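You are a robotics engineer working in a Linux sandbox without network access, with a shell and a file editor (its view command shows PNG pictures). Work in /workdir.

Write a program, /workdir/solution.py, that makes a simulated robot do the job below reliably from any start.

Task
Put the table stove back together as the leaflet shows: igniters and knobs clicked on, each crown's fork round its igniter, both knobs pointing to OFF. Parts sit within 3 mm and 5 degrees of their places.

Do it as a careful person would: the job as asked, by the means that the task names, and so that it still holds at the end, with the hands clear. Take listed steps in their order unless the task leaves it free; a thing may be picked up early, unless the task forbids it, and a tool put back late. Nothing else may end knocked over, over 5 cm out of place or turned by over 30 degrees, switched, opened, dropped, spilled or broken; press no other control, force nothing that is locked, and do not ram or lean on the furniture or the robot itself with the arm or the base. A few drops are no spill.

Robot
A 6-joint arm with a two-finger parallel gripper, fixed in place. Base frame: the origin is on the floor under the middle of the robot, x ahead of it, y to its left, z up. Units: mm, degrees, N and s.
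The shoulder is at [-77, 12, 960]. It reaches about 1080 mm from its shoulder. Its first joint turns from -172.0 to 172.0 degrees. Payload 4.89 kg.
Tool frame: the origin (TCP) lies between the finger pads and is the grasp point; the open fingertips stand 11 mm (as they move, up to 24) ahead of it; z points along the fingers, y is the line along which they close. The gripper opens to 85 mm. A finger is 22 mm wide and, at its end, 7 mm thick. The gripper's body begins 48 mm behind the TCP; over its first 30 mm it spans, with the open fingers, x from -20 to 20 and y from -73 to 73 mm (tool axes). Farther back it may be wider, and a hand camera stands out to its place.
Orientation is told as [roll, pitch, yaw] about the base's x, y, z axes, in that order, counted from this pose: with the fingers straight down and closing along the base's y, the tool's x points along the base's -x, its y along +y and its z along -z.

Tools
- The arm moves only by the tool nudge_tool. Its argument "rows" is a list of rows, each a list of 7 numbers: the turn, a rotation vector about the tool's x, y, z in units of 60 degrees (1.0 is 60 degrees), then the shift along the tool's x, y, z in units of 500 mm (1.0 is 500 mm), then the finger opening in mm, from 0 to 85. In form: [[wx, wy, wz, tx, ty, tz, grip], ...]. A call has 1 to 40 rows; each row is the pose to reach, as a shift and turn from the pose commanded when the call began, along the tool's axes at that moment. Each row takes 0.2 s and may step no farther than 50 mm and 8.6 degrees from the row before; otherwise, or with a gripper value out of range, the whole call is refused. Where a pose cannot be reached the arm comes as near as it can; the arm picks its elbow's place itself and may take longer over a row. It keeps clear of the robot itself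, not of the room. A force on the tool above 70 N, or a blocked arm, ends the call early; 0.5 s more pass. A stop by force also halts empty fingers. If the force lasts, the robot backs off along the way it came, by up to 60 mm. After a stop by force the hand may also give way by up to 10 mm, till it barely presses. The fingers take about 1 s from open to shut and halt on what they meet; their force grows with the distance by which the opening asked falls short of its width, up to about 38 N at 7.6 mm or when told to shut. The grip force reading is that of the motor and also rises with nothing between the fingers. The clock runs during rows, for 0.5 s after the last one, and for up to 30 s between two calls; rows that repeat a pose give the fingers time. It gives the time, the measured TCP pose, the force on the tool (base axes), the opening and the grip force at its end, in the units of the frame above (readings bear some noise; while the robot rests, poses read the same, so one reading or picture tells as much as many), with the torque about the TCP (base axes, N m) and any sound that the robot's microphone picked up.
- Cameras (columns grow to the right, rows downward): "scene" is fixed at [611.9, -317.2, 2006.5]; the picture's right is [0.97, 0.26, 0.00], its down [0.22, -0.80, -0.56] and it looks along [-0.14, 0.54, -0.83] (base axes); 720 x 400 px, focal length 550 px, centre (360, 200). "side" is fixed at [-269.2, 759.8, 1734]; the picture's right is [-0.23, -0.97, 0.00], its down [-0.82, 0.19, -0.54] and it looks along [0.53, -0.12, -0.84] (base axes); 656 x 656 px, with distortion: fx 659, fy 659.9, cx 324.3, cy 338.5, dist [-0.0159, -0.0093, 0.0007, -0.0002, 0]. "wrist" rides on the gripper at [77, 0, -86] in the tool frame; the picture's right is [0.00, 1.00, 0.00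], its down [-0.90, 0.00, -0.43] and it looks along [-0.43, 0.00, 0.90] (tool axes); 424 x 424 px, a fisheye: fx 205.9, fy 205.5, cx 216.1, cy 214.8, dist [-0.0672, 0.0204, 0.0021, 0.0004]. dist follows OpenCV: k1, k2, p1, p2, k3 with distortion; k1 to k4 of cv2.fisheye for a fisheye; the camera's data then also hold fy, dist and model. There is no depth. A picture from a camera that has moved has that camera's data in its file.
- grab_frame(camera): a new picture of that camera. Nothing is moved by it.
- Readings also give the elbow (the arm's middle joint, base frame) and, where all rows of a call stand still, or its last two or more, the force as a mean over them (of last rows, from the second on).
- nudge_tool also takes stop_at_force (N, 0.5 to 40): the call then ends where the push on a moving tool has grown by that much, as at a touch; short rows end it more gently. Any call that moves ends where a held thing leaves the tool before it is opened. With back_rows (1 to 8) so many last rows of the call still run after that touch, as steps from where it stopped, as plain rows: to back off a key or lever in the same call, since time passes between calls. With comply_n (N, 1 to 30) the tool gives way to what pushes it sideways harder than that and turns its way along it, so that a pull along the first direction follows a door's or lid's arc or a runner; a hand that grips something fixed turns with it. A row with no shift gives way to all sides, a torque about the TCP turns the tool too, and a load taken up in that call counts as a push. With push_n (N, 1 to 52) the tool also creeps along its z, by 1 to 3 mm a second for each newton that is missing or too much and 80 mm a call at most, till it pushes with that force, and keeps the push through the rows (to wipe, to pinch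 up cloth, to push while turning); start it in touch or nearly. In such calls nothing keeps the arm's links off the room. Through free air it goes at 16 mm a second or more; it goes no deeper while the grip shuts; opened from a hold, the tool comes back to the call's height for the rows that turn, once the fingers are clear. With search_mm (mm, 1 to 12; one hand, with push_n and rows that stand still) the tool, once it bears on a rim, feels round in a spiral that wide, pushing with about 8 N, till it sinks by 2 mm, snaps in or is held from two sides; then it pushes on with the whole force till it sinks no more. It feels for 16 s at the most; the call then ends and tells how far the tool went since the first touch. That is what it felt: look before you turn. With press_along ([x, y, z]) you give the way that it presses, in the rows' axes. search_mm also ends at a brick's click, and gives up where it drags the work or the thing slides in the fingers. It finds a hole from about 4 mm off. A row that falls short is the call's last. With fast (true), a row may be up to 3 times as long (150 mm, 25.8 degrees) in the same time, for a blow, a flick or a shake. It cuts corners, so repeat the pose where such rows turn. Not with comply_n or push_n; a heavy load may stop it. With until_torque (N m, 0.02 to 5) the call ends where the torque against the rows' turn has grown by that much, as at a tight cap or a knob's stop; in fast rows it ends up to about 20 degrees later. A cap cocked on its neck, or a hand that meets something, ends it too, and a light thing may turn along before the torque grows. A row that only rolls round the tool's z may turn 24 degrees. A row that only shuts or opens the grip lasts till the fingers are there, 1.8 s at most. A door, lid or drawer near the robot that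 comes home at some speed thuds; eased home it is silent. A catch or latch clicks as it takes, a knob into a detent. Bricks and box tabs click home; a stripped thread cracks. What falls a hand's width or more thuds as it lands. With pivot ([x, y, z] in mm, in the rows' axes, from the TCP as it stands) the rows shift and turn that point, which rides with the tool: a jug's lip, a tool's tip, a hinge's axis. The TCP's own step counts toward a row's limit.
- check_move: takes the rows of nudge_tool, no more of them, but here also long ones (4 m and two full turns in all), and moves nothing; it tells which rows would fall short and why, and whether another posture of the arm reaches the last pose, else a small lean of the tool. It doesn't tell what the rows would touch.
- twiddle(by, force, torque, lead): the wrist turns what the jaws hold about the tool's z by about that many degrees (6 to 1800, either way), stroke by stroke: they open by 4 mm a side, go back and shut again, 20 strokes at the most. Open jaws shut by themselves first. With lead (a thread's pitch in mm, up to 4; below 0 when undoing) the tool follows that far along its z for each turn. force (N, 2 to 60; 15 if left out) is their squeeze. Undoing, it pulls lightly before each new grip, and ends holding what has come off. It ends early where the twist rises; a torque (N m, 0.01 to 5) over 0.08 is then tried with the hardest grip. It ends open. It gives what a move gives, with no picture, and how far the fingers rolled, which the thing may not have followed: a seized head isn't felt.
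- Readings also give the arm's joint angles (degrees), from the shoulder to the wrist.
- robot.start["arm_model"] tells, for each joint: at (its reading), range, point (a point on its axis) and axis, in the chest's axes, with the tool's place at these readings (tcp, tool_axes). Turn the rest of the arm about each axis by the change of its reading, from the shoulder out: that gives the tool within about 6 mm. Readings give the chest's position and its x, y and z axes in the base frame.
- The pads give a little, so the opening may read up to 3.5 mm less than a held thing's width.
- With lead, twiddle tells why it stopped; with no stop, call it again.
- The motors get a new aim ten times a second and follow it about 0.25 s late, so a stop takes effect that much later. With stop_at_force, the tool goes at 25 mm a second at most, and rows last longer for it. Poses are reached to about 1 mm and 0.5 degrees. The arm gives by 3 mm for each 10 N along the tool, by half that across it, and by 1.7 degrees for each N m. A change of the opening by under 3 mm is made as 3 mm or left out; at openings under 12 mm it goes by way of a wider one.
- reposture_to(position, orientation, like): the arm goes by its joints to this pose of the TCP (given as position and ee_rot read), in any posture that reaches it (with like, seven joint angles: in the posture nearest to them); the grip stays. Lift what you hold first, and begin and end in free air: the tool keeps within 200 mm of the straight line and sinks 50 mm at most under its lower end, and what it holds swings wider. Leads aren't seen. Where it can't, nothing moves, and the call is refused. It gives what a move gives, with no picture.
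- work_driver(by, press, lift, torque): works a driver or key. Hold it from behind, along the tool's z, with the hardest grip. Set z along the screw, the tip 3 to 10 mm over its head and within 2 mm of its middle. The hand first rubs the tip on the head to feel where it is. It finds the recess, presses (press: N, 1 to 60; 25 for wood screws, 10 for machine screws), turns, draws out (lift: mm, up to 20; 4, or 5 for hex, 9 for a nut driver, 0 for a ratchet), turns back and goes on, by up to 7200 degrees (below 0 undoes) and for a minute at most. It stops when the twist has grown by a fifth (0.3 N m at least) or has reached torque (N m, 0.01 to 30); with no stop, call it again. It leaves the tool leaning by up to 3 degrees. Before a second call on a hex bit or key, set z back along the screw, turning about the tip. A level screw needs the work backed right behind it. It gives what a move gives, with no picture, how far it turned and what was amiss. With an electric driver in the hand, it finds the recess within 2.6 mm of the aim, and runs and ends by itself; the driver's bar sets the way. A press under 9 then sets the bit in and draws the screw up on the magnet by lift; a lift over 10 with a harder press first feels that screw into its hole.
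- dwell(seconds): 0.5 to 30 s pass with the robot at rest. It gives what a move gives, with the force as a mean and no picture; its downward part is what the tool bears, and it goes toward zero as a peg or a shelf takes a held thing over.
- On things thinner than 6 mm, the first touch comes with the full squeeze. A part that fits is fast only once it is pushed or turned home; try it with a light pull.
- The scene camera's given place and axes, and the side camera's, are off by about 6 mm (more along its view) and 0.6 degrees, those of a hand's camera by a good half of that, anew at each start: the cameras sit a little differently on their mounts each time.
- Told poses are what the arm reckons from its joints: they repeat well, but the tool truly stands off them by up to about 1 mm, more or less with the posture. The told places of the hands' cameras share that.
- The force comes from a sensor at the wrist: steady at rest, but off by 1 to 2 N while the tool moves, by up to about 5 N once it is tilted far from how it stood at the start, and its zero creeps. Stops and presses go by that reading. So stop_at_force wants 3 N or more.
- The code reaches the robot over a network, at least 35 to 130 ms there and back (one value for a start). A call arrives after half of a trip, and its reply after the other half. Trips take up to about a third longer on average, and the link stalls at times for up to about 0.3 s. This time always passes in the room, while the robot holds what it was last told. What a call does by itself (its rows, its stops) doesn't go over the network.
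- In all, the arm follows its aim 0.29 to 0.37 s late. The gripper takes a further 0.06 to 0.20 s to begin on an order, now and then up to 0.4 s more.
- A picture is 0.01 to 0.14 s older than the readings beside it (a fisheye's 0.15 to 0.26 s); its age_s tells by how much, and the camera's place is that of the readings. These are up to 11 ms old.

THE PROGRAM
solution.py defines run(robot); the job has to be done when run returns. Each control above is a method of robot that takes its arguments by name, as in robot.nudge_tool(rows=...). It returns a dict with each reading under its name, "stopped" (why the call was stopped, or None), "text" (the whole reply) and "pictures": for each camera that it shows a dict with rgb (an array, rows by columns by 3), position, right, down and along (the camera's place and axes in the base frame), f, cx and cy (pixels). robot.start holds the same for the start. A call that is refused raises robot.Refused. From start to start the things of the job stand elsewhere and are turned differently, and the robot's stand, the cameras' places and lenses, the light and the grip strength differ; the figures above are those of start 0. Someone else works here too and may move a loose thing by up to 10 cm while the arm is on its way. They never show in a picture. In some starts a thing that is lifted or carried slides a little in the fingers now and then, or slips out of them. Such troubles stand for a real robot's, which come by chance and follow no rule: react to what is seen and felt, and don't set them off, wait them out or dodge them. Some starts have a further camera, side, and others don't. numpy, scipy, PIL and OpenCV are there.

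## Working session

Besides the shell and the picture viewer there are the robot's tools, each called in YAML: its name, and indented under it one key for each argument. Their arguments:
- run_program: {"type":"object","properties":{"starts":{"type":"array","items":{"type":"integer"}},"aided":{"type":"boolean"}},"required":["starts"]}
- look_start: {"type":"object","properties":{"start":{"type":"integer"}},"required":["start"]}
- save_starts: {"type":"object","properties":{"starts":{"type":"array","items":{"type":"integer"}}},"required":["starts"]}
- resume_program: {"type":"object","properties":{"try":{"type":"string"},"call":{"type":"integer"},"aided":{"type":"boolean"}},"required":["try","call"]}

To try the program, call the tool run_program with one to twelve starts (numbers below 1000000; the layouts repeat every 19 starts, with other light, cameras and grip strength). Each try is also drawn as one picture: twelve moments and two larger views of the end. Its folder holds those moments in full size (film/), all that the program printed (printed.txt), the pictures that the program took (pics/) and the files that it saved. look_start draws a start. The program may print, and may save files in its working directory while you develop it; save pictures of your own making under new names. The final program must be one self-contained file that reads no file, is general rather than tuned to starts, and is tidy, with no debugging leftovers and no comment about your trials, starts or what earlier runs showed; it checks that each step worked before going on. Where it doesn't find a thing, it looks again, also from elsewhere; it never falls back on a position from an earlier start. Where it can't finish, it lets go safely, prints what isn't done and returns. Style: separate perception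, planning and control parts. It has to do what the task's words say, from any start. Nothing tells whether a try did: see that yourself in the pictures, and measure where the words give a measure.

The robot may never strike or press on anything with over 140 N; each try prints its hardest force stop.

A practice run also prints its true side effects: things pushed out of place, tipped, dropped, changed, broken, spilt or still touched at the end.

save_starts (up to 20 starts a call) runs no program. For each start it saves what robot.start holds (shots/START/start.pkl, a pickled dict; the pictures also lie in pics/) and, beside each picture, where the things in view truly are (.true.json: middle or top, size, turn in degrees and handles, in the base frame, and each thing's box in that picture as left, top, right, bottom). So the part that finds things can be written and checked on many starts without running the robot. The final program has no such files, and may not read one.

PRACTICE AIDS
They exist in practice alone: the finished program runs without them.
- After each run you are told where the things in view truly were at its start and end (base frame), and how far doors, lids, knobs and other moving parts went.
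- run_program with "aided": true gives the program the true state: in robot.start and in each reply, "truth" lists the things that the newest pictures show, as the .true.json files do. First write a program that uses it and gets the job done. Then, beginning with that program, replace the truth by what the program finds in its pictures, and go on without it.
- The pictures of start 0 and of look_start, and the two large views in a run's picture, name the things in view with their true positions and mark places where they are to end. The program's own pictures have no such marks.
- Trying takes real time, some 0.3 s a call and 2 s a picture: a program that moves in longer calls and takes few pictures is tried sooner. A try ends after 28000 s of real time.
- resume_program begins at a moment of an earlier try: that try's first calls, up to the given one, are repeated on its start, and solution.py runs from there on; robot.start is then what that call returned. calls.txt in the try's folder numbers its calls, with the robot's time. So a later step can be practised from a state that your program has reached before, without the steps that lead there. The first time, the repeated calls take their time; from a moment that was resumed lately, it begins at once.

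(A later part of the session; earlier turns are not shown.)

```bash
cd /workdir && wc -l src/*.py && cat src/00_head.py src/10_geometry.py src/20_models.py
```

```text
   12 src/00_head.py
  229 src/10_geometry.py
  172 src/20_models.py
  190 src/30_vision.py
  172 src/33_room.py
  365 src/35_search.py
  346 src/40_planning.py
  119 src/50_arm.py
  328 src/60_job.py
 1933 total
"""Reassembles a two-burner table stove as its leaflet shows."""

import re
from collections import namedtuple
from contextlib import suppress
from functools import lru_cache
from itertools import combinations, product

import cv2
import numpy as np
from scipy.spatial.transform import Rotation

# ======================================================================================
# Geometry
# ======================================================================================

UP = np.array([0.0, 0.0, 1.0])


def unit(v):
    v = np.asarray(v, float)
    return v / (np.linalg.norm(v, axis=-1, keepdims=True) + 1e-12)


def wrap(angle, period=360.0):
    return (angle + period / 2) % period - period / 2


def heading(v):
    return float(np.degrees(np.arctan2(v[1], v[0])))


def angle_between(a, b):
    return float(np.degrees(np.arccos(np.clip(unit(a) @ unit(b), -1, 1))))


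def shift(x=0.0, y=0.0, z=0.0):
    pose = np.eye(4)
    pose[:3, 3] = x, y, z
    return pose


def turn(x=0.0, y=0.0, z=0.0):
    """The pose turned by a rotation vector in degrees."""
    pose = np.eye(4)
    pose[:3, :3] = cv2.Rodrigues(np.radians([x, y, z]).astype(float))[0]
    return pose


def twist(step):
    """A pose from three shifts and a rotation vector."""
    return shift(*step[:3]) @ turn(*step[3:])


def untwist(pose):
    return np.r_[pose[:3, 3], Rotation.from_matrix(pose[:3, :3]).as_rotvec(degrees=True)]


def inverse(pose):
    result = np.eye(4)
    result[:3, :3] = pose[:3, :3].T
    result[:3, 3] = -pose[:3, :3].T @ pose[:3, 3]
    return result


def apply(pose, points):
    return np.asarray(points, float) @ pose[:3, :3].T + pose[:3, 3]


def frame(origin, z, x):
    """The pose at origin with the given z axis, and its x axis as near to x as can be."""
    z = unit(z)
    y = unit(np.cross(z, x))
    pose = shift(*origin)
    pose[:3, :3] = np.column_stack([np.cross(y, z), y, z])
    return pose


def blend(a, b, share):
    return a @ twist(untwist(inverse(a) @ b) * share)


def gap(a, b):
    """Distance and angle between two poses."""
    step = untwist(inverse(a) @ b)
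    return float(np.linalg.norm(step[:3])), float(np.linalg.norm(step[3:]))


def tilt_of(pose):
    return angle_between(pose[:3, 2], UP)


def raised(pose, height):
    return shift(z=height) @ pose


def spins(step):
    return [turn(z=angle) for angle in range(0, 360, step)]


def ramp(value, nought, one):
    return float(np.clip((value - nought) / (one - nought), 0, 1))


def is_lying(pose):
    return 45 < tilt_of(pose) < 135


def slab_span(origins, directions, low, high):
    """Where rays enter and leave the space between low and high, axis by axis."""
    directions = np.where(np.abs(directions) < 1e-9, 1e-9, directions)
    a, b = (low - origins) / directions, (high - origins) / directions
    return np.minimum(a, b), np.maximum(a, b)


def circle_span(origins, directions, radius):
    """Where rays enter and leave an endless cylinder round the z axis."""
    a = np.sum(directions[:, :2] ** 2, 1) + 1e-12
    b = np.sum(origins[:, :2] * directions[:, :2], 1)
    square = b * b - a * (np.sum(origins[:, :2] ** 2, 1) - radius ** 2)
    root = np.sqrt(np.maximum(square, 0))
    return (np.where(square > 0, (-b - root) / a, np.inf),
            np.where(square > 0, (-b + root) / a, np.inf))


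def circle(radius, z, spacing):
    """Points on a level circle and its direction at each."""
    angles = np.linspace(0, 2 * np.pi, max(12, int(2 * np.pi * radius / spacing)), endpoint=False)
    c, s = np.cos(angles), np.sin(angles)
    return np.column_stack([radius * c, radius * s, z + 0 * c]), np.column_stack([-s, c, 0 * c])


def segment(a, b, spacing):
    """Points on a line, clear of its ends, and its direction at each."""
    a, b = np.asarray(a, float), np.asarray(b, float)
    count = max(1, int(np.linalg.norm(b - a) / spacing))
    shares = (np.arange(count) + 1.0) / (count + 1)
    return a + shares[:, None] * (b - a), np.tile(unit(b - a), (count, 1))


class Round:
    """An upright cylinder, with or without a bore."""

    def __init__(self, radius, low, high, bore=0.0, at=(0.0, 0.0), shade=None, spacing=None):
        self.radius, self.low, self.high, self.bore = radius, low, high, bore
        self.top = high
        self.pose, self.shade, self.spacing = shift(*at), shade, spacing

    def edges(self, eye, spacing):
        lines = [circle(self.radius, self.high, spacing)]
        if self.bore:
            lines.append(circle(self.bore, self.high, spacing))
        if self.high > self.low:
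            lines.append(circle(self.radius, self.low, spacing))
            if self.bore:
                lines.append(circle(self.bore, self.low, spacing))
            distance = np.hypot(*eye[:2])
            if distance > 1.5 * self.radius:
                for side in (-1, 1):
                    angle = np.arctan2(eye[1], eye[0]) + side * np.arccos(self.radius / distance)
                    x, y = self.radius * np.cos(angle), self.radius * np.sin(angle)
                    lines.append(segment([x, y, self.low], [x, y, self.high], spacing))
        return lines

    def core(self):
        """Points well inside."""
        radius = (self.radius + self.bore) / 2
        return np.vstack([circle(radius, z, radius)[0] for z in np.linspace(self.low, self.high, 5)[1:4]])

    def blocks(self, origins, directions):
        start, end = slab_span(origins[:, 2], directions[:, 2], self.low, self.high)
        enter, leave = circle_span(origins, directions, self.radius)
        start, end = np.maximum(np.maximum(start, enter), 0), np.minimum(end, leave)
        if not self.bore:
            return end >= start
        enter, leave = circle_span(origins, directions, self.bore)
        return (np.minimum(end, enter) >= start) | (end >= np.maximum(start, leave))

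    def distance(self, points):
        radial = np.hypot(points[:, 0], points[:, 1])
        sideways = radial - self.radius
        if self.bore:
            sideways = np.maximum(sideways, self.bore - radial)
        excess = np.column_stack([sideways, np.maximum(self.low - points[:, 2], points[:, 2] - self.high)])
        return np.linalg.norm(np.maximum(excess, 0), axis=1) + np.minimum(excess.max(1), 0)


class Lip(Round):
    """A wall round a bore, of which only some circles (radius, height) show as edges."""

    def __init__(self, radius, low, high, bore, circles):
        super().__init__(radius, low, high, bore)
        self.circles = circles

    def edges(self, eye, spacing):
        return [circle(radius, z, spacing) for radius, z in self.circles]


class Block:
    """A box between two corners."""

    def __init__(self, low, high, pose=np.eye(4), shade=None, spacing=None):
        self.low, self.high = np.minimum(low, high).astype(float), np.maximum(low, high).astype(float)
        self.top = self.high[2]
        self.pose, self.shade, self.spacing = pose, shade, spacing

    def edges(self, eye, spacing):
        return self.lines(spacing)

    @lru_cache(maxsize=None)
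    def lines(self, spacing):
        corners = list(product(*zip(self.low, self.high)))
        return [segment(a, b, spacing) for a, b in combinations(sorted(set(corners)), 2)
                if sum(p != q for p, q in zip(a, b)) == 1]

    def core(self):
        shares = np.linspace(0.15, 0.85, 5)[:, None]
        longest = np.arange(3) == np.argmax(self.high - self.low)
        return self.low + (self.high - self.low) * np.where(longest, shares, 0.5)

    def blocks(self, origins, directions):
        start, end = slab_span(origins, directions, self.low, self.high)
        return end.min(1) >= np.maximum(start.max(1), 0)

    def distance(self, points):
        excess = np.maximum(self.low - points, points - self.high)
        return np.linalg.norm(np.maximum(excess, 0), axis=1) + np.minimum(excess.max(1), 0)


def blocked(solids, origins, directions):
    """Which rays meet one of the solids."""
    result = np.zeros(len(origins), bool)
    for solid in solids:
        back = inverse(solid.pose)
        result |= solid.blocks(apply(back, origins), directions @ back[:3, :3].T)
    return result


def distance_to(solids, points):
    return np.min([solid.distance(apply(inverse(solid.pose), points)) for solid in solids], 0)


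# ======================================================================================
# Models (mm). A part's origin is the middle of its underside, its z points up when fitted.
# The stove's origin is the middle of its top, its x points to the small burner, its y to the back.
# ======================================================================================

BLACK, WHITE, BRASS, METAL = "black", "white", "brass", "metal"

STOVE_HALF = np.array([202.0, 127.0])
STOVE_HEIGHT = 60.0
USUAL_STOVE_TOP = 800.0
MAT_HEIGHT = 8.0
BURNER_Y, PIN_Y, SPINDLE_Y = 35.0, -1.0, -88.0
Burner = namedtuple("Burner", "name x cup_radius crown_radius")
BURNERS = (Burner("large", -100.0, 26.0, 29.0), Burner("small", 100.0, 20.0, 23.0))


def stove_solids():
    solids = [Block([*-STOVE_HALF, -STOVE_HEIGHT], [*STOVE_HALF, 0], spacing=12)]
    for burner in BURNERS:
        x = burner.x
        solids += [Round(42.3, 0, 3, at=(x, BURNER_Y), spacing=8),
                   Round(burner.cup_radius, 5, 16.5, bore=12.4, at=(x, BURNER_Y), spacing=5),
                   Round(2, 5, 12.3, at=(x, PIN_Y), shade=BRASS),
                   Round(2.9, 0, 11, at=(x, SPINDLE_Y), shade=BRASS),
                   Round(2, 0, 0, at=(x, SPINDLE_Y + 25))]
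        solids += [Round(4.7, 0, 6, at=(x + dx, BURNER_Y + dy), shade=BLACK)
                   for dx, dy in product((-63.2, 63.2), repeat=2)]
    return solids


def mat_solids(margin=0):
    """The drying mats to both sides of the stove, each with its peg; x points away from the robot."""
    mats = [Block([-155 - margin, side * (220 - margin), 0], [185 + margin, side * (500 + margin), MAT_HEIGHT],
                  spacing=8) for side in (-1, 1)]
    return mats + [Round(2 + margin, MAT_HEIGHT, 16, at=(81, side * 265)) for side in (-1, 1)]


def tip_length(opening):
    """How far the fingertips stand ahead of the TCP."""
    return np.sqrt(57.0 ** 2 - ((opening - 11) / 2) ** 2) - 32.5


@lru_cache(maxsize=None)
def hand_solids(opening):
    """The gripper and its camera in the tool frame."""
    tip, half = tip_length(opening), opening / 2
    solids = [Block([-62, -45, -220], [45, 45, -66]),
              Block([45, -22, -130], [100, 22, -76]),
              Block([-20, -45 - half * 0.66, -80], [20, 45 + half * 0.66, -48])]
    for side in (-1, 1):
        solids += [Block([-11, side * half, tip - 38], [11, side * (half + 7), tip]),
                   Block([-8, side * half, tip - 38], [8, side * (half + 13), tip - 8]),
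                   Block([-14, side * (half + 2), tip - 70], [14, side * (half + 30), tip - 30])]
    return solids


@lru_cache(maxsize=None)
def hand_points(opening):
    return np.vstack([line[0] for solid in hand_solids(opening) for line in solid.lines(5)]
                     + [list(product(*zip(solid.low, solid.high))) for solid in hand_solids(opening)])


def crown_solids(radius):
    fork = [Block([side * 6.5, 3 - radius, 3], [side * 10.4, -41, 7], shade=METAL) for side in (-1, 1)]
    return [Round(radius, 0, 20.7, bore=13, shade=METAL)] + fork


def cap_solids(radius):
    return [Round(radius, 8, 14.4, shade=BLACK), Round(11, 0, 8, shade=BLACK)]


def support_solids():
    bars = [([-75, -75, 0], [75, -69, 8]), ([-3, -75, 8], [3, -69, 52]), ([-3, -71, 49], [3, -36, 57.5])]
    return [Block(low, high, turn(z=angle), shade=BLACK, spacing=5)
            for angle in (0, 90, 180, 270) for low, high in bars]


# A way to lie on a level surface: the pose above it, the height of the edges by which the thing
# is first spotted from above, and the turns at which those edges are tried.
Rest = namedtuple("Rest", "pose face turns")


def standing(face, turns=(0,)):
    return Rest(np.eye(4), face, turns)


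def lying(radius, length):
    return Rest(shift(-length / 2, 0, radius) @ turn(y=90), radius, range(0, 180, 15))


def upturned(height, face):
    return Rest(shift(z=height) @ turn(y=180), face, (0,))


class Model:
    """A rigid thing; symmetry is the turn about z after which it is the same, 0 if it is round.

    The unseen solids take up room, but aren't sought in pictures. The rests are the usual ways for
    the thing to lie, the spills are further ones in which a fall may leave it.
    """

    def __init__(self, name, solids, shade=None, rests=(), spills=(), symmetry=0, unseen=()):
        self.name, self.solids, self.shade, self.symmetry = name, solids, shade, symmetry
        self.rests, self.spills = list(rests), list(spills)
        clouds = [apply(solid.pose, np.vstack([line[0] for line in solid.edges(UP, 6)]))
                  for solid in (*solids, *unseen)]
        self.hull = np.vstack(clouds)
        self.starts = np.cumsum([0] + [len(cloud) for cloud in clouds[:-1]])
        self.core = np.vstack([apply(solid.pose, solid.core()) for solid in solids])
        self.height = np.vstack(clouds[:len(solids)])[:, 2].max()
        self.radius = np.hypot(self.hull[:, 0], self.hull[:, 1]).max()
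        self.is_large = self.radius > 50

    def middle(self, pose):
        return apply(pose, [0, 0, self.height / 2])

    def lowest(self, pose):
        return apply(pose, self.hull)[:, 2].min()

    def resting_at(self, pose, point):
        """The pose moved so that the middle is over the point, and the lowest part level with it."""
        return shift(*(point[:2] - self.middle(pose)[:2]), point[2] - self.lowest(pose)) @ pose

    def settled(self, pose, floor):
        """The pose tipped about the middle to the nearest way to rest, and set on the floor."""
        tip = min((tilt_of(rest.pose) - tilt_of(pose) for rest in self.rests + self.spills), key=abs)
        tipped = turn(*tip * unit(np.cross(UP, pose[:3, 2]))) @ pose
        return self.resting_at(tipped, np.r_[self.middle(pose)[:2], floor])

    def end_for_end(self, pose):
        return pose @ shift(z=self.height) @ turn(x=180)


STOVE = Model("stove", stove_solids(), rests=[standing(3, range(0, 360, 3))], symmetry=360)
MATS = Model("mats", mat_solids(), symmetry=360)
LEAFLET = Model("leaflet", [Block([0, -210, 0], [0, 210, 297], turn(y=30), spacing=10)], symmetry=360,
                unseen=[Block([0, -210, z], [0, 210, z], turn(y=30)) for z in range(30, 297, 30)])
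IGNITER = Model("igniter", [Round(5.5, 0, 25, shade=WHITE)], WHITE, [standing(25), lying(5.5, 25)],
                unseen=[Round(1, 25, 29.5)])
RING = Model("drip ring", [Lip(65, 2.6, 10.6, 62, [(65.4, 11), (61.3, 2.2)]),
                           Lip(46, 0.3, 7.4, 43.6, [(43.4, 7.7), (43.5, 0)])], METAL, [standing(10)],
             unseen=[Round(65.6, 0, 0, bore=55)])
TUBE = Model("mixer tube", [Round(12, 0, 26, bore=7, shade=BRASS)], BRASS, [standing(26), lying(12, 26)])
CROWNS = [Model(f"{burner.name} crown", crown_solids(burner.crown_radius), METAL, [standing(20.7)],
                [upturned(20.7, 20.7), lying(burner.crown_radius, 20.7)], symmetry=360) for burner in BURNERS]
CAPS = [Model(f"{burner.name} cap", cap_solids(burner.crown_radius), BLACK, [standing(12)], [upturned(14.4, 4)])
        for burner in BURNERS]
SUPPORT = Model("pan support", support_solids(), BLACK, [standing(4, range(0, 90, 3))], symmetry=90)
KNOB = Model("knob", [Round(19, 0, 12, shade=BLACK), Block([-5.8, -17.3, 12], [5.8, 17.3, 27], shade=BLACK),
                      Block([-1.7, 2.8, 27], [1.7, 17, 27.3], shade=WHITE)], BLACK, [standing(8)],
             [upturned(27.3, 22), lying(19, 27), Rest(shift(-10, 0, 22) @ turn(y=131), 18, range(0, 360, 30))],
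             symmetry=360)


class Job:
    """A part and its seat on the stove."""

    def __init__(self, name, model, seat):
        self.name, self.model, self.seat = name, model, seat


def leaflet_jobs():
    """The parts and their seats on the stove, in the leaflet's order."""
    steps = [([IGNITER] * 2, PIN_Y, 5), ([RING] * 2, BURNER_Y, 0), ([TUBE] * 2, BURNER_Y, 5),
             (CROWNS, BURNER_Y, 16.7), (CAPS, BURNER_Y, 32), ([SUPPORT] * 2, BURNER_Y, 0), ([KNOB] * 2, SPINDLE_Y, 0)]
    return [Job(f"{burner.name} burner's {model.name.removeprefix(burner.name + ' ')}", model, shift(burner.x, y, z))
            for models, y, z in steps for model, burner in zip(models, BURNERS)]


JOBS = leaflet_jobs()
```

```bash
cd /workdir && cat src/30_vision.py src/33_room.py
```

```text
# ======================================================================================
# Perception: pictures, and fitting models to their edges
# ======================================================================================

NOMINAL_MOUNT = frame([77, 0, -86], [-0.431, 0, 0.902], [0, 1, 0])

Edges = namedtuple("Edges", "points tangents sides shades")
Fit = namedtuple("Fit", "pose support closure")


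def sample(image, pixels):
    pixels = (pixels if pixels.ndim > 2 else pixels[None]).astype(np.float32)
    return cv2.remap(image, pixels[..., 0], pixels[..., 1], cv2.INTER_LINEAR)


def yellowness(colours):
    return (colours[..., 0] + colours[..., 1] - 2 * colours[..., 2]) / (colours.sum(-1) + 20)


class View:
    """A picture with its lens and its place; tool and opening are given for the hand's camera."""

    def __init__(self, picture, tool=None, opening=None, mount=NOMINAL_MOUNT):
        self.focal = np.array([picture["f"], picture.get("fy", picture["f"])])
        self.centre = np.array([picture["cx"], picture["cy"]])
        self.fisheye = picture.get("model") == "fisheye"
        self.dist = np.asarray(picture.get("dist", np.zeros(5)), float)
        self.tool = tool
        self.pose = frame(picture["position"], picture["along"], picture["right"]) if tool is None else tool @ mount
        self.image = cv2.GaussianBlur(np.asarray(picture["rgb"], np.float32), (0, 0), 0.7)
        self.slopes = [cv2.Sobel(self.image, cv2.CV_32F, 1 - axis, axis, scale=1 / 8) for axis in (0, 1)]
        self.clear = self.clear_area(opening)
        self.steepness = np.sqrt((self.slopes[0] ** 2 + self.slopes[1] ** 2).mean(2))
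        self.grain = max(float(np.median(self.steepness[self.clear > 0])), 0.4)

    @property
    def eye(self):
        return self.pose[:3, 3]

    def pixels(self, points, pose=None):
        local = apply(inverse(self.pose if pose is None else pose), points)
        radial = np.hypot(local[..., 0], local[..., 1]) + 1e-9
        angle, k = np.arctan2(radial, local[..., 2]), self.dist
        if self.fisheye:
            radius = angle * np.polyval([*k[3::-1], 1], angle ** 2)
        else:
            radius = np.tan(np.minimum(angle, 1.1))
            radius = radius * np.polyval([k[4], k[1], k[0], 1], np.minimum(radius, 1) ** 2)
        return local[..., :2] * (radius / radial)[..., None] * self.focal + self.centre

    def clear_area(self, opening):
        """One where the picture shows the room, nought at its border and on the gripper."""
        rows, columns = np.indices(self.image.shape[:2])
        clear = np.zeros(rows.shape, np.float32)
        clear[4:-4, 4:-4] = 1
        if self.fisheye:
            clear[np.hypot(columns - self.centre[0], rows - self.centre[1]) > self.focal[0]] = 0
        if self.tool is not None:
            for solid in hand_solids(round(opening))[2:]:
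                points = np.vstack([line[0] for line in solid.lines(3)])
                outline = cv2.convexHull(np.round(self.pixels(apply(self.tool, points))).astype(np.int32))
                cv2.fillConvexPoly(clear, outline, 0)
        return cv2.erode(clear, np.ones((5, 5)))

    def read(self, image, points):
        return sample(image, self.pixels(points))[0]

    def shows(self, points):
        return self.read(self.clear, points) > 0.99

    def pixel_size(self, pose):
        return np.linalg.norm(pose[:3, 3] - self.eye) / self.focal[0]


def edges_from(eye, solids, spacing):
    """The edge points of the solids that can be seen from the eye.

    sides tells on which side of an outline the thing lies (1 or -1); it is 0 on inner edges.
    """
    points, tangents, shades = [], [], []
    for solid in solids:
        for line in solid.edges(apply(inverse(solid.pose), eye), solid.spacing or spacing):
            points.append(apply(solid.pose, line[0]))
            tangents.append(line[1] @ solid.pose[:3, :3].T)
            shades += [solid.shade] * len(line[0])
    points, tangents, shades = np.vstack(points), np.vstack(tangents), np.array(shades)
    sight = unit(eye - points)
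    across = np.cross(tangents, sight)
    step = 0.4 * unit(across)
    hidden = [blocked(solids, points + side * step + 1.5 * sight, sight) for side in (1, -1)]
    solid = [blocked(solids, points + side * step - 200 * sight, sight) for side in (1, -1)]
    sides = solid[0].astype(int) - solid[1]
    seen = ~(hidden[0] & hidden[1]) & (np.linalg.norm(across, axis=1) > 0.25)
    return Edges(points[seen], tangents[seen], sides[seen], shades[seen])


def visible_edges(model, pose, view, covers=()):
    """The model's edges worth seeking in a view; covers are (model, pose) of things in the way."""
    eye = apply(inverse(pose), view.eye)
    edges = edges_from(eye, model.solids, max(1.5, np.linalg.norm(eye) / 100))
    world = apply(pose, edges.points)
    keep = view.shows(world)
    if model.shade == BLACK:
        keep &= (edges.sides != 0) | (edges.shades == WHITE)
    sight = unit(view.eye - world)
    for cover, cover_pose in covers:
        back = inverse(cover_pose)
        for side in (-2, 2):
            beside = world + side * unit(np.cross(edges.tangents @ pose[:3, :3].T, sight)) + 3 * sight
            keep &= ~blocked(cover.solids, apply(back, beside), sight @ back[:3, :3].T)
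    return Edges(*(field[keep] for field in edges))


def seek_edges(edges, pose, view, reach):
    """For each edge point the best step in the picture within reach (px): place, normal, weight."""
    pixels = view.pixels(apply(pose, edges.points))
    along = unit(view.pixels(apply(pose, edges.points + 0.1 * edges.tangents)) - pixels)
    normals = along[:, ::-1] * [-1, 1]
    offsets = np.arange(-reach - 0.5, reach + 0.51, 0.5)
    places = pixels[:, None] + offsets[None, :, None] * normals[:, None]
    gx, gy = (sample(slope, places) for slope in view.slopes)
    across = gx * normals[:, None, :1] + gy * normals[:, None, 1:]
    energy, total = (across ** 2).mean(2), (gx ** 2 + gy ** 2).mean(2)
    strength = np.sqrt(energy) / view.grain
    quality = strength * (energy / (total + 1e-9)) ** 2
    dark_side = np.where(edges.shades == BLACK, edges.sides, 0)[:, None]
    quality = quality * (dark_side * across.sum(2) <= 0)
    inner = strength[:, 1:-1]
    merit = ((inner >= strength[:, :-2]) & (inner > strength[:, 2:])) * quality[:, 1:-1]
    merit = merit / (merit + 6) * np.exp(-0.5 * (offsets[1:-1] / reach) ** 2)
    rows, best = np.arange(len(pixels)), merit.argmax(1) + 1
    before, peak, after = (strength[rows, best + step] for step in (-1, 0, 1))
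    offset = offsets[best] + 0.25 * np.clip((before - after) / (before - 2 * peak + after - 1e-9), -1, 1)
    weight = (merit.max(1) > 0) * quality[rows, best] ** 2 / (quality[rows, best] ** 2 + 9)
    return pixels + offset[:, None] * normals, normals, weight


def fit(model, guess, views, spread, reaches=(5, 3, 2, 1.5), covers=(), mount_spread=None, pivot=None):
    """Moves the model from the guess till its edges lie on those of the views.

    spread: how far the guess may be off along and about the axes of the pivot, or else of the model.
    With mount_spread the place of the camera on the hand is fitted too, and the views are moved.
    The support tells for each view what share of the edges is found (nan if none is in view),
    the closure the same for the side of the thing on which the fewest are found.
    """
    spreads = np.r_[spread, mount_spread if mount_spread is not None else []]
    places = [view.pose for view in views]
    state = np.zeros(len(spreads))
    pivot = guess if pivot is None else pivot
    offside = inverse(pivot) @ guess

    def poses(values):
        return pivot @ twist(values[:6]) @ offside, twist(values[6:]) if len(values) > 6 else np.eye(4)

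    def misses(values):
        pose, moved = poses(values)
        return np.concatenate([((views[i].pixels(apply(pose, seen[i].points), places[i] @ moved) - at) * normal).sum(1)
                               for i, (at, normal, _) in found.items()])

    for index, reach in enumerate(reaches):
        pose, moved = poses(state)
        if index % 2 == 0:
            seen = [visible_edges(model, pose, view, covers) for view in views]
        found = {i: seek_edges(edges, pose, views[i], reach) for i, edges in enumerate(seen) if len(edges.points) > 7}
        if not found:
            return Fit(pose, np.full(len(views), np.nan), 0.0)
        miss = misses(state)
        slopes = np.column_stack([misses(state + 0.01 * axis) - miss for axis in np.eye(len(state))]) / 0.01
        trust = np.concatenate([weight for _, _, weight in found.values()])
        step = np.zeros(len(state))
        for softness in np.array([1.2, 0.8, 0.6, 0.5, 0.5]) * reach:
            weights = trust / (1 + ((miss + slopes @ step) / softness) ** 2) ** 2
            normal = slopes.T @ (slopes * weights[:, None]) + np.diag(spreads ** -2.0)
            step = -np.linalg.solve(normal, slopes.T @ (weights * miss) + state / spreads ** 2)
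        state = state + step
        for view, place in zip(views, places):
            view.pose = place @ poses(state)[1]
    agreement = trust / (1 + (misses(state) / 0.9) ** 4)
    support = np.full(len(views), np.nan)
    counts = np.cumsum([len(seen[i].points) for i in found])
    support[list(found)] = [share.mean() for share in np.split(agreement, counts[:-1])]
    pose, sides = poses(state)[0], []
    for i in found:
        across = np.cross(seen[i].tangents, unit(apply(inverse(pose), views[i].eye) - seen[i].points))
        outward = across * np.sign(np.sum(across * (seen[i].points - [0, 0, model.height / 2]), 1))[:, None]
        outward = outward @ pose[:3, :3].T
        ahead = heading(pose[:3, 2] if is_lying(pose) else pose[:3, 0])
        sides += list(np.round((np.degrees(np.arctan2(outward[:, 1], outward[:, 0])) - ahead) / 90).astype(int) % 4)
    return Fit(pose, support, min(agreement[np.equal(sides, side)].mean() for side in set(sides)))

# ======================================================================================
# Perception: what is known of the room
# ======================================================================================

Sighting = namedtuple("Sighting", "model pose score")
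Hold = namedtuple("Hold", "model pose width")

# Scores of things that weren't seen, but left somewhere by the hand.
PLACED, DROPPED = 1.0, 0.9


def ranked(sightings):
    return sorted(sightings, key=lambda sighting: -sighting.score)


def middle_of(sighting):
    return sighting.model.middle(sighting.pose)


def apart(a, b):
    """The level distance between the middles of two sightings."""
    return float(np.linalg.norm((middle_of(a) - middle_of(b))[:2]))


def is_same(a, b):
    return a.model is b.model and apart(a, b) < 15


def distinct(sightings, distance):
    """The sightings from the best down, without those that repeat a better one."""
    kept = []
    for sighting in ranked(sightings):
        if not any(apart(sighting, other) < distance and abs(tilt_of(sighting.pose) - tilt_of(other.pose)) < 30
                   for other in kept):
            kept.append(sighting)
    return kept


def overlaps(sighting, other):
    """Whether two sightings are at one place, as seen from above."""
    if apart(sighting, other) > 0.8 * max(sighting.model.radius, other.model.radius, 12) + 5:
        return False
    if sighting.model.radius < 20 and other.model.is_large:
        return distance_to(other.model.solids, apply(inverse(other.pose), [middle_of(sighting)]))[0] < 14
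    return True


class Room:
    """The poses of the things that stay, and the likely places of the loose parts."""

    def __init__(self, shoulder):
        self.shoulder = shoulder
        self.stove = self.mats = self.leaflet = None
        self.loose, self.fitted = [], []
        self.misses = []
        self.upset = False

    @property
    def top(self):
        return USUAL_STOVE_TOP if self.stove is None else self.stove[2, 3]

    @property
    def table(self):
        return self.top - STOVE_HEIGHT

    def azimuth(self, point):
        return heading(np.asarray(point)[:2] - self.shoulder[:2])

    def row_frame(self):
        """A frame on the stove's top with x away from the robot and y along the row of stove and mats."""
        if self.mats is not None:
            return raised(self.mats, STOVE_HEIGHT)
        azimuth = self.azimuth(self.stove[:3, 3])
        return shift(*self.stove[:3, 3]) @ turn(z=azimuth + wrap(heading(self.stove[:3, 0]) - azimuth, 90))

    def seat(self, job):
        return Sighting(job.model, self.stove @ job.seat, PLACED)

    def unfitted(self):
        return [job for job in JOBS if job not in self.fitted]

    def covers(self):
        """The things that stay where they are and can hide others, as (model, pose); the stove first."""
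        fixed = [(STOVE, self.stove), (LEAFLET, self.leaflet)] + [self.seat(job)[:2] for job in self.fitted]
        return [(model, pose) for model, pose in fixed if pose is not None]

    def things(self, but=None):
        """All that may be in the hand's way."""
        if self.stove is None:
            return []
        return self.covers() + [other[:2] for other in self.loose if but is None or not is_same(other, but)]

    def hints(self, model):
        return ranked(sighting for sighting in self.loose if sighting.model is model)

    def is_well_known(self, hint):
        """Whether a hint is good, and among the best few of its kind, of which only so many are loose."""
        better = sum(other.score > hint.score for other in self.hints(hint.model))
        return hint.score > 0.5 and better < sum(job.model is hint.model for job in self.unfitted())

    def neighbours(self, sighting):
        """The fitted parts and the well known loose ones of other kinds that are near a sighting."""
        def is_near(other):
            return apart(sighting, other) < sighting.model.radius + other.model.radius + 15

        return list(filter(is_near, map(self.seat, self.fitted))) + [
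            other for other in self.loose
            if other.model is not sighting.model and is_near(other) and self.is_well_known(other)]

    def forget(self, sighting):
        self.loose = [other for other in self.loose if not is_same(other, sighting)]

    def note(self, sighting):
        """Enters a sighting in place of the weaker ones that it contradicts."""
        self.forget(sighting)
        self.loose = [other for other in self.loose if not overlaps(sighting, other) or self.is_well_known(other)]
        self.loose.append(sighting)

    def note_fall(self, model, point):
        """Enters a part as lying, any way up, somewhere near the spot under the point."""
        floor = self.top if self.is_over_stove(point) else self.table + MAT_HEIGHT
        self.loose.append(Sighting(model, shift(*point[:2], floor), DROPPED))
        self.upset = True

    def missed_grasps(self, sighting):
        """The poses in which the hand has failed to take the part where it is."""
        return [tool for other, tool in self.misses
                if is_same(other, sighting) and is_lying(other.pose) == is_lying(sighting.pose)]

    def is_over_stove(self, point, margin=0):
        return (np.abs(apply(inverse(self.stove), point)[:2]) < STOVE_HALF + margin).all()

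    def is_on_table(self, sighting):
        """Whether a sighting is near enough to the stove to be one of its parts."""
        x, y, _ = apply(inverse(self.row_frame()), middle_of(sighting))
        return -270 < x < 420 and abs(y) < 640

    def is_seated(self, job, sighting):
        step = untwist(inverse(self.seat(job).pose) @ sighting.pose)
        turned = abs(wrap(step[5], job.model.symmetry)) if job.model.symmetry else 0
        play = 2.1 if job.model is RING else 2.8
        return np.linalg.norm(step[:3]) < play and max(tilt_of(sighting.pose), turned) < 4.5

    def floors_under(self, model, pose):
        """The heights of the level faces on which a part may be resting or leaning."""
        sighting, points = Sighting(model, pose, 0), apply(pose, model.hull)
        bearers = [other[:2] for other in self.neighbours(sighting) if tilt_of(other.pose) < 10]
        bearers += [(STOVE, self.stove)] if self.is_over_stove(model.middle(pose), model.radius) else []
        bearers += [] if self.mats is None else [(MATS, self.mats)]
        heights = np.full(len(points), self.table)
        for bearer, place in bearers:
            for solid in bearer.solids:
                local = apply(inverse(place @ solid.pose), points) * [1, 1, 0] + solid.top * UP
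                heights = np.where(solid.distance(local) < 2, np.maximum(heights, place[2, 3] + solid.top), heights)
        floors = set(np.round(heights, 1))
        floors |= {self.table + MAT_HEIGHT} if self.mats is None and heights.min() < self.top - 10 else set()
        floors |= {self.seat(job).pose[2, 3] for job in JOBS if is_same(self.seat(job), sighting)}
        return np.array(sorted(floors))

    def plausibility(self, sighting):
        """From 0 to 1: how well a sighting goes with what else is known."""
        core, others = apply(sighting.pose, sighting.model.core), self.neighbours(sighting)
        depths = [distance_to(model.solids, apply(inverse(pose), core))
                  for model, pose in [(STOVE, self.stove)] + [other[:2] for other in others]]
        buried = np.mean(np.min(depths, 0) < -0.5)
        twins = [other for other in others if is_same(sighting, other) and (sighting.pose - other.pose)[2, 3] < 6]
        if twins or not self.is_on_table(sighting):
            return 0.0
        doubts = any(overlaps(sighting, other) for other in others) + len(self.missed_grasps(sighting))
        return ramp(buried, 0.45, 0.2) * 0.85 ** doubts
```

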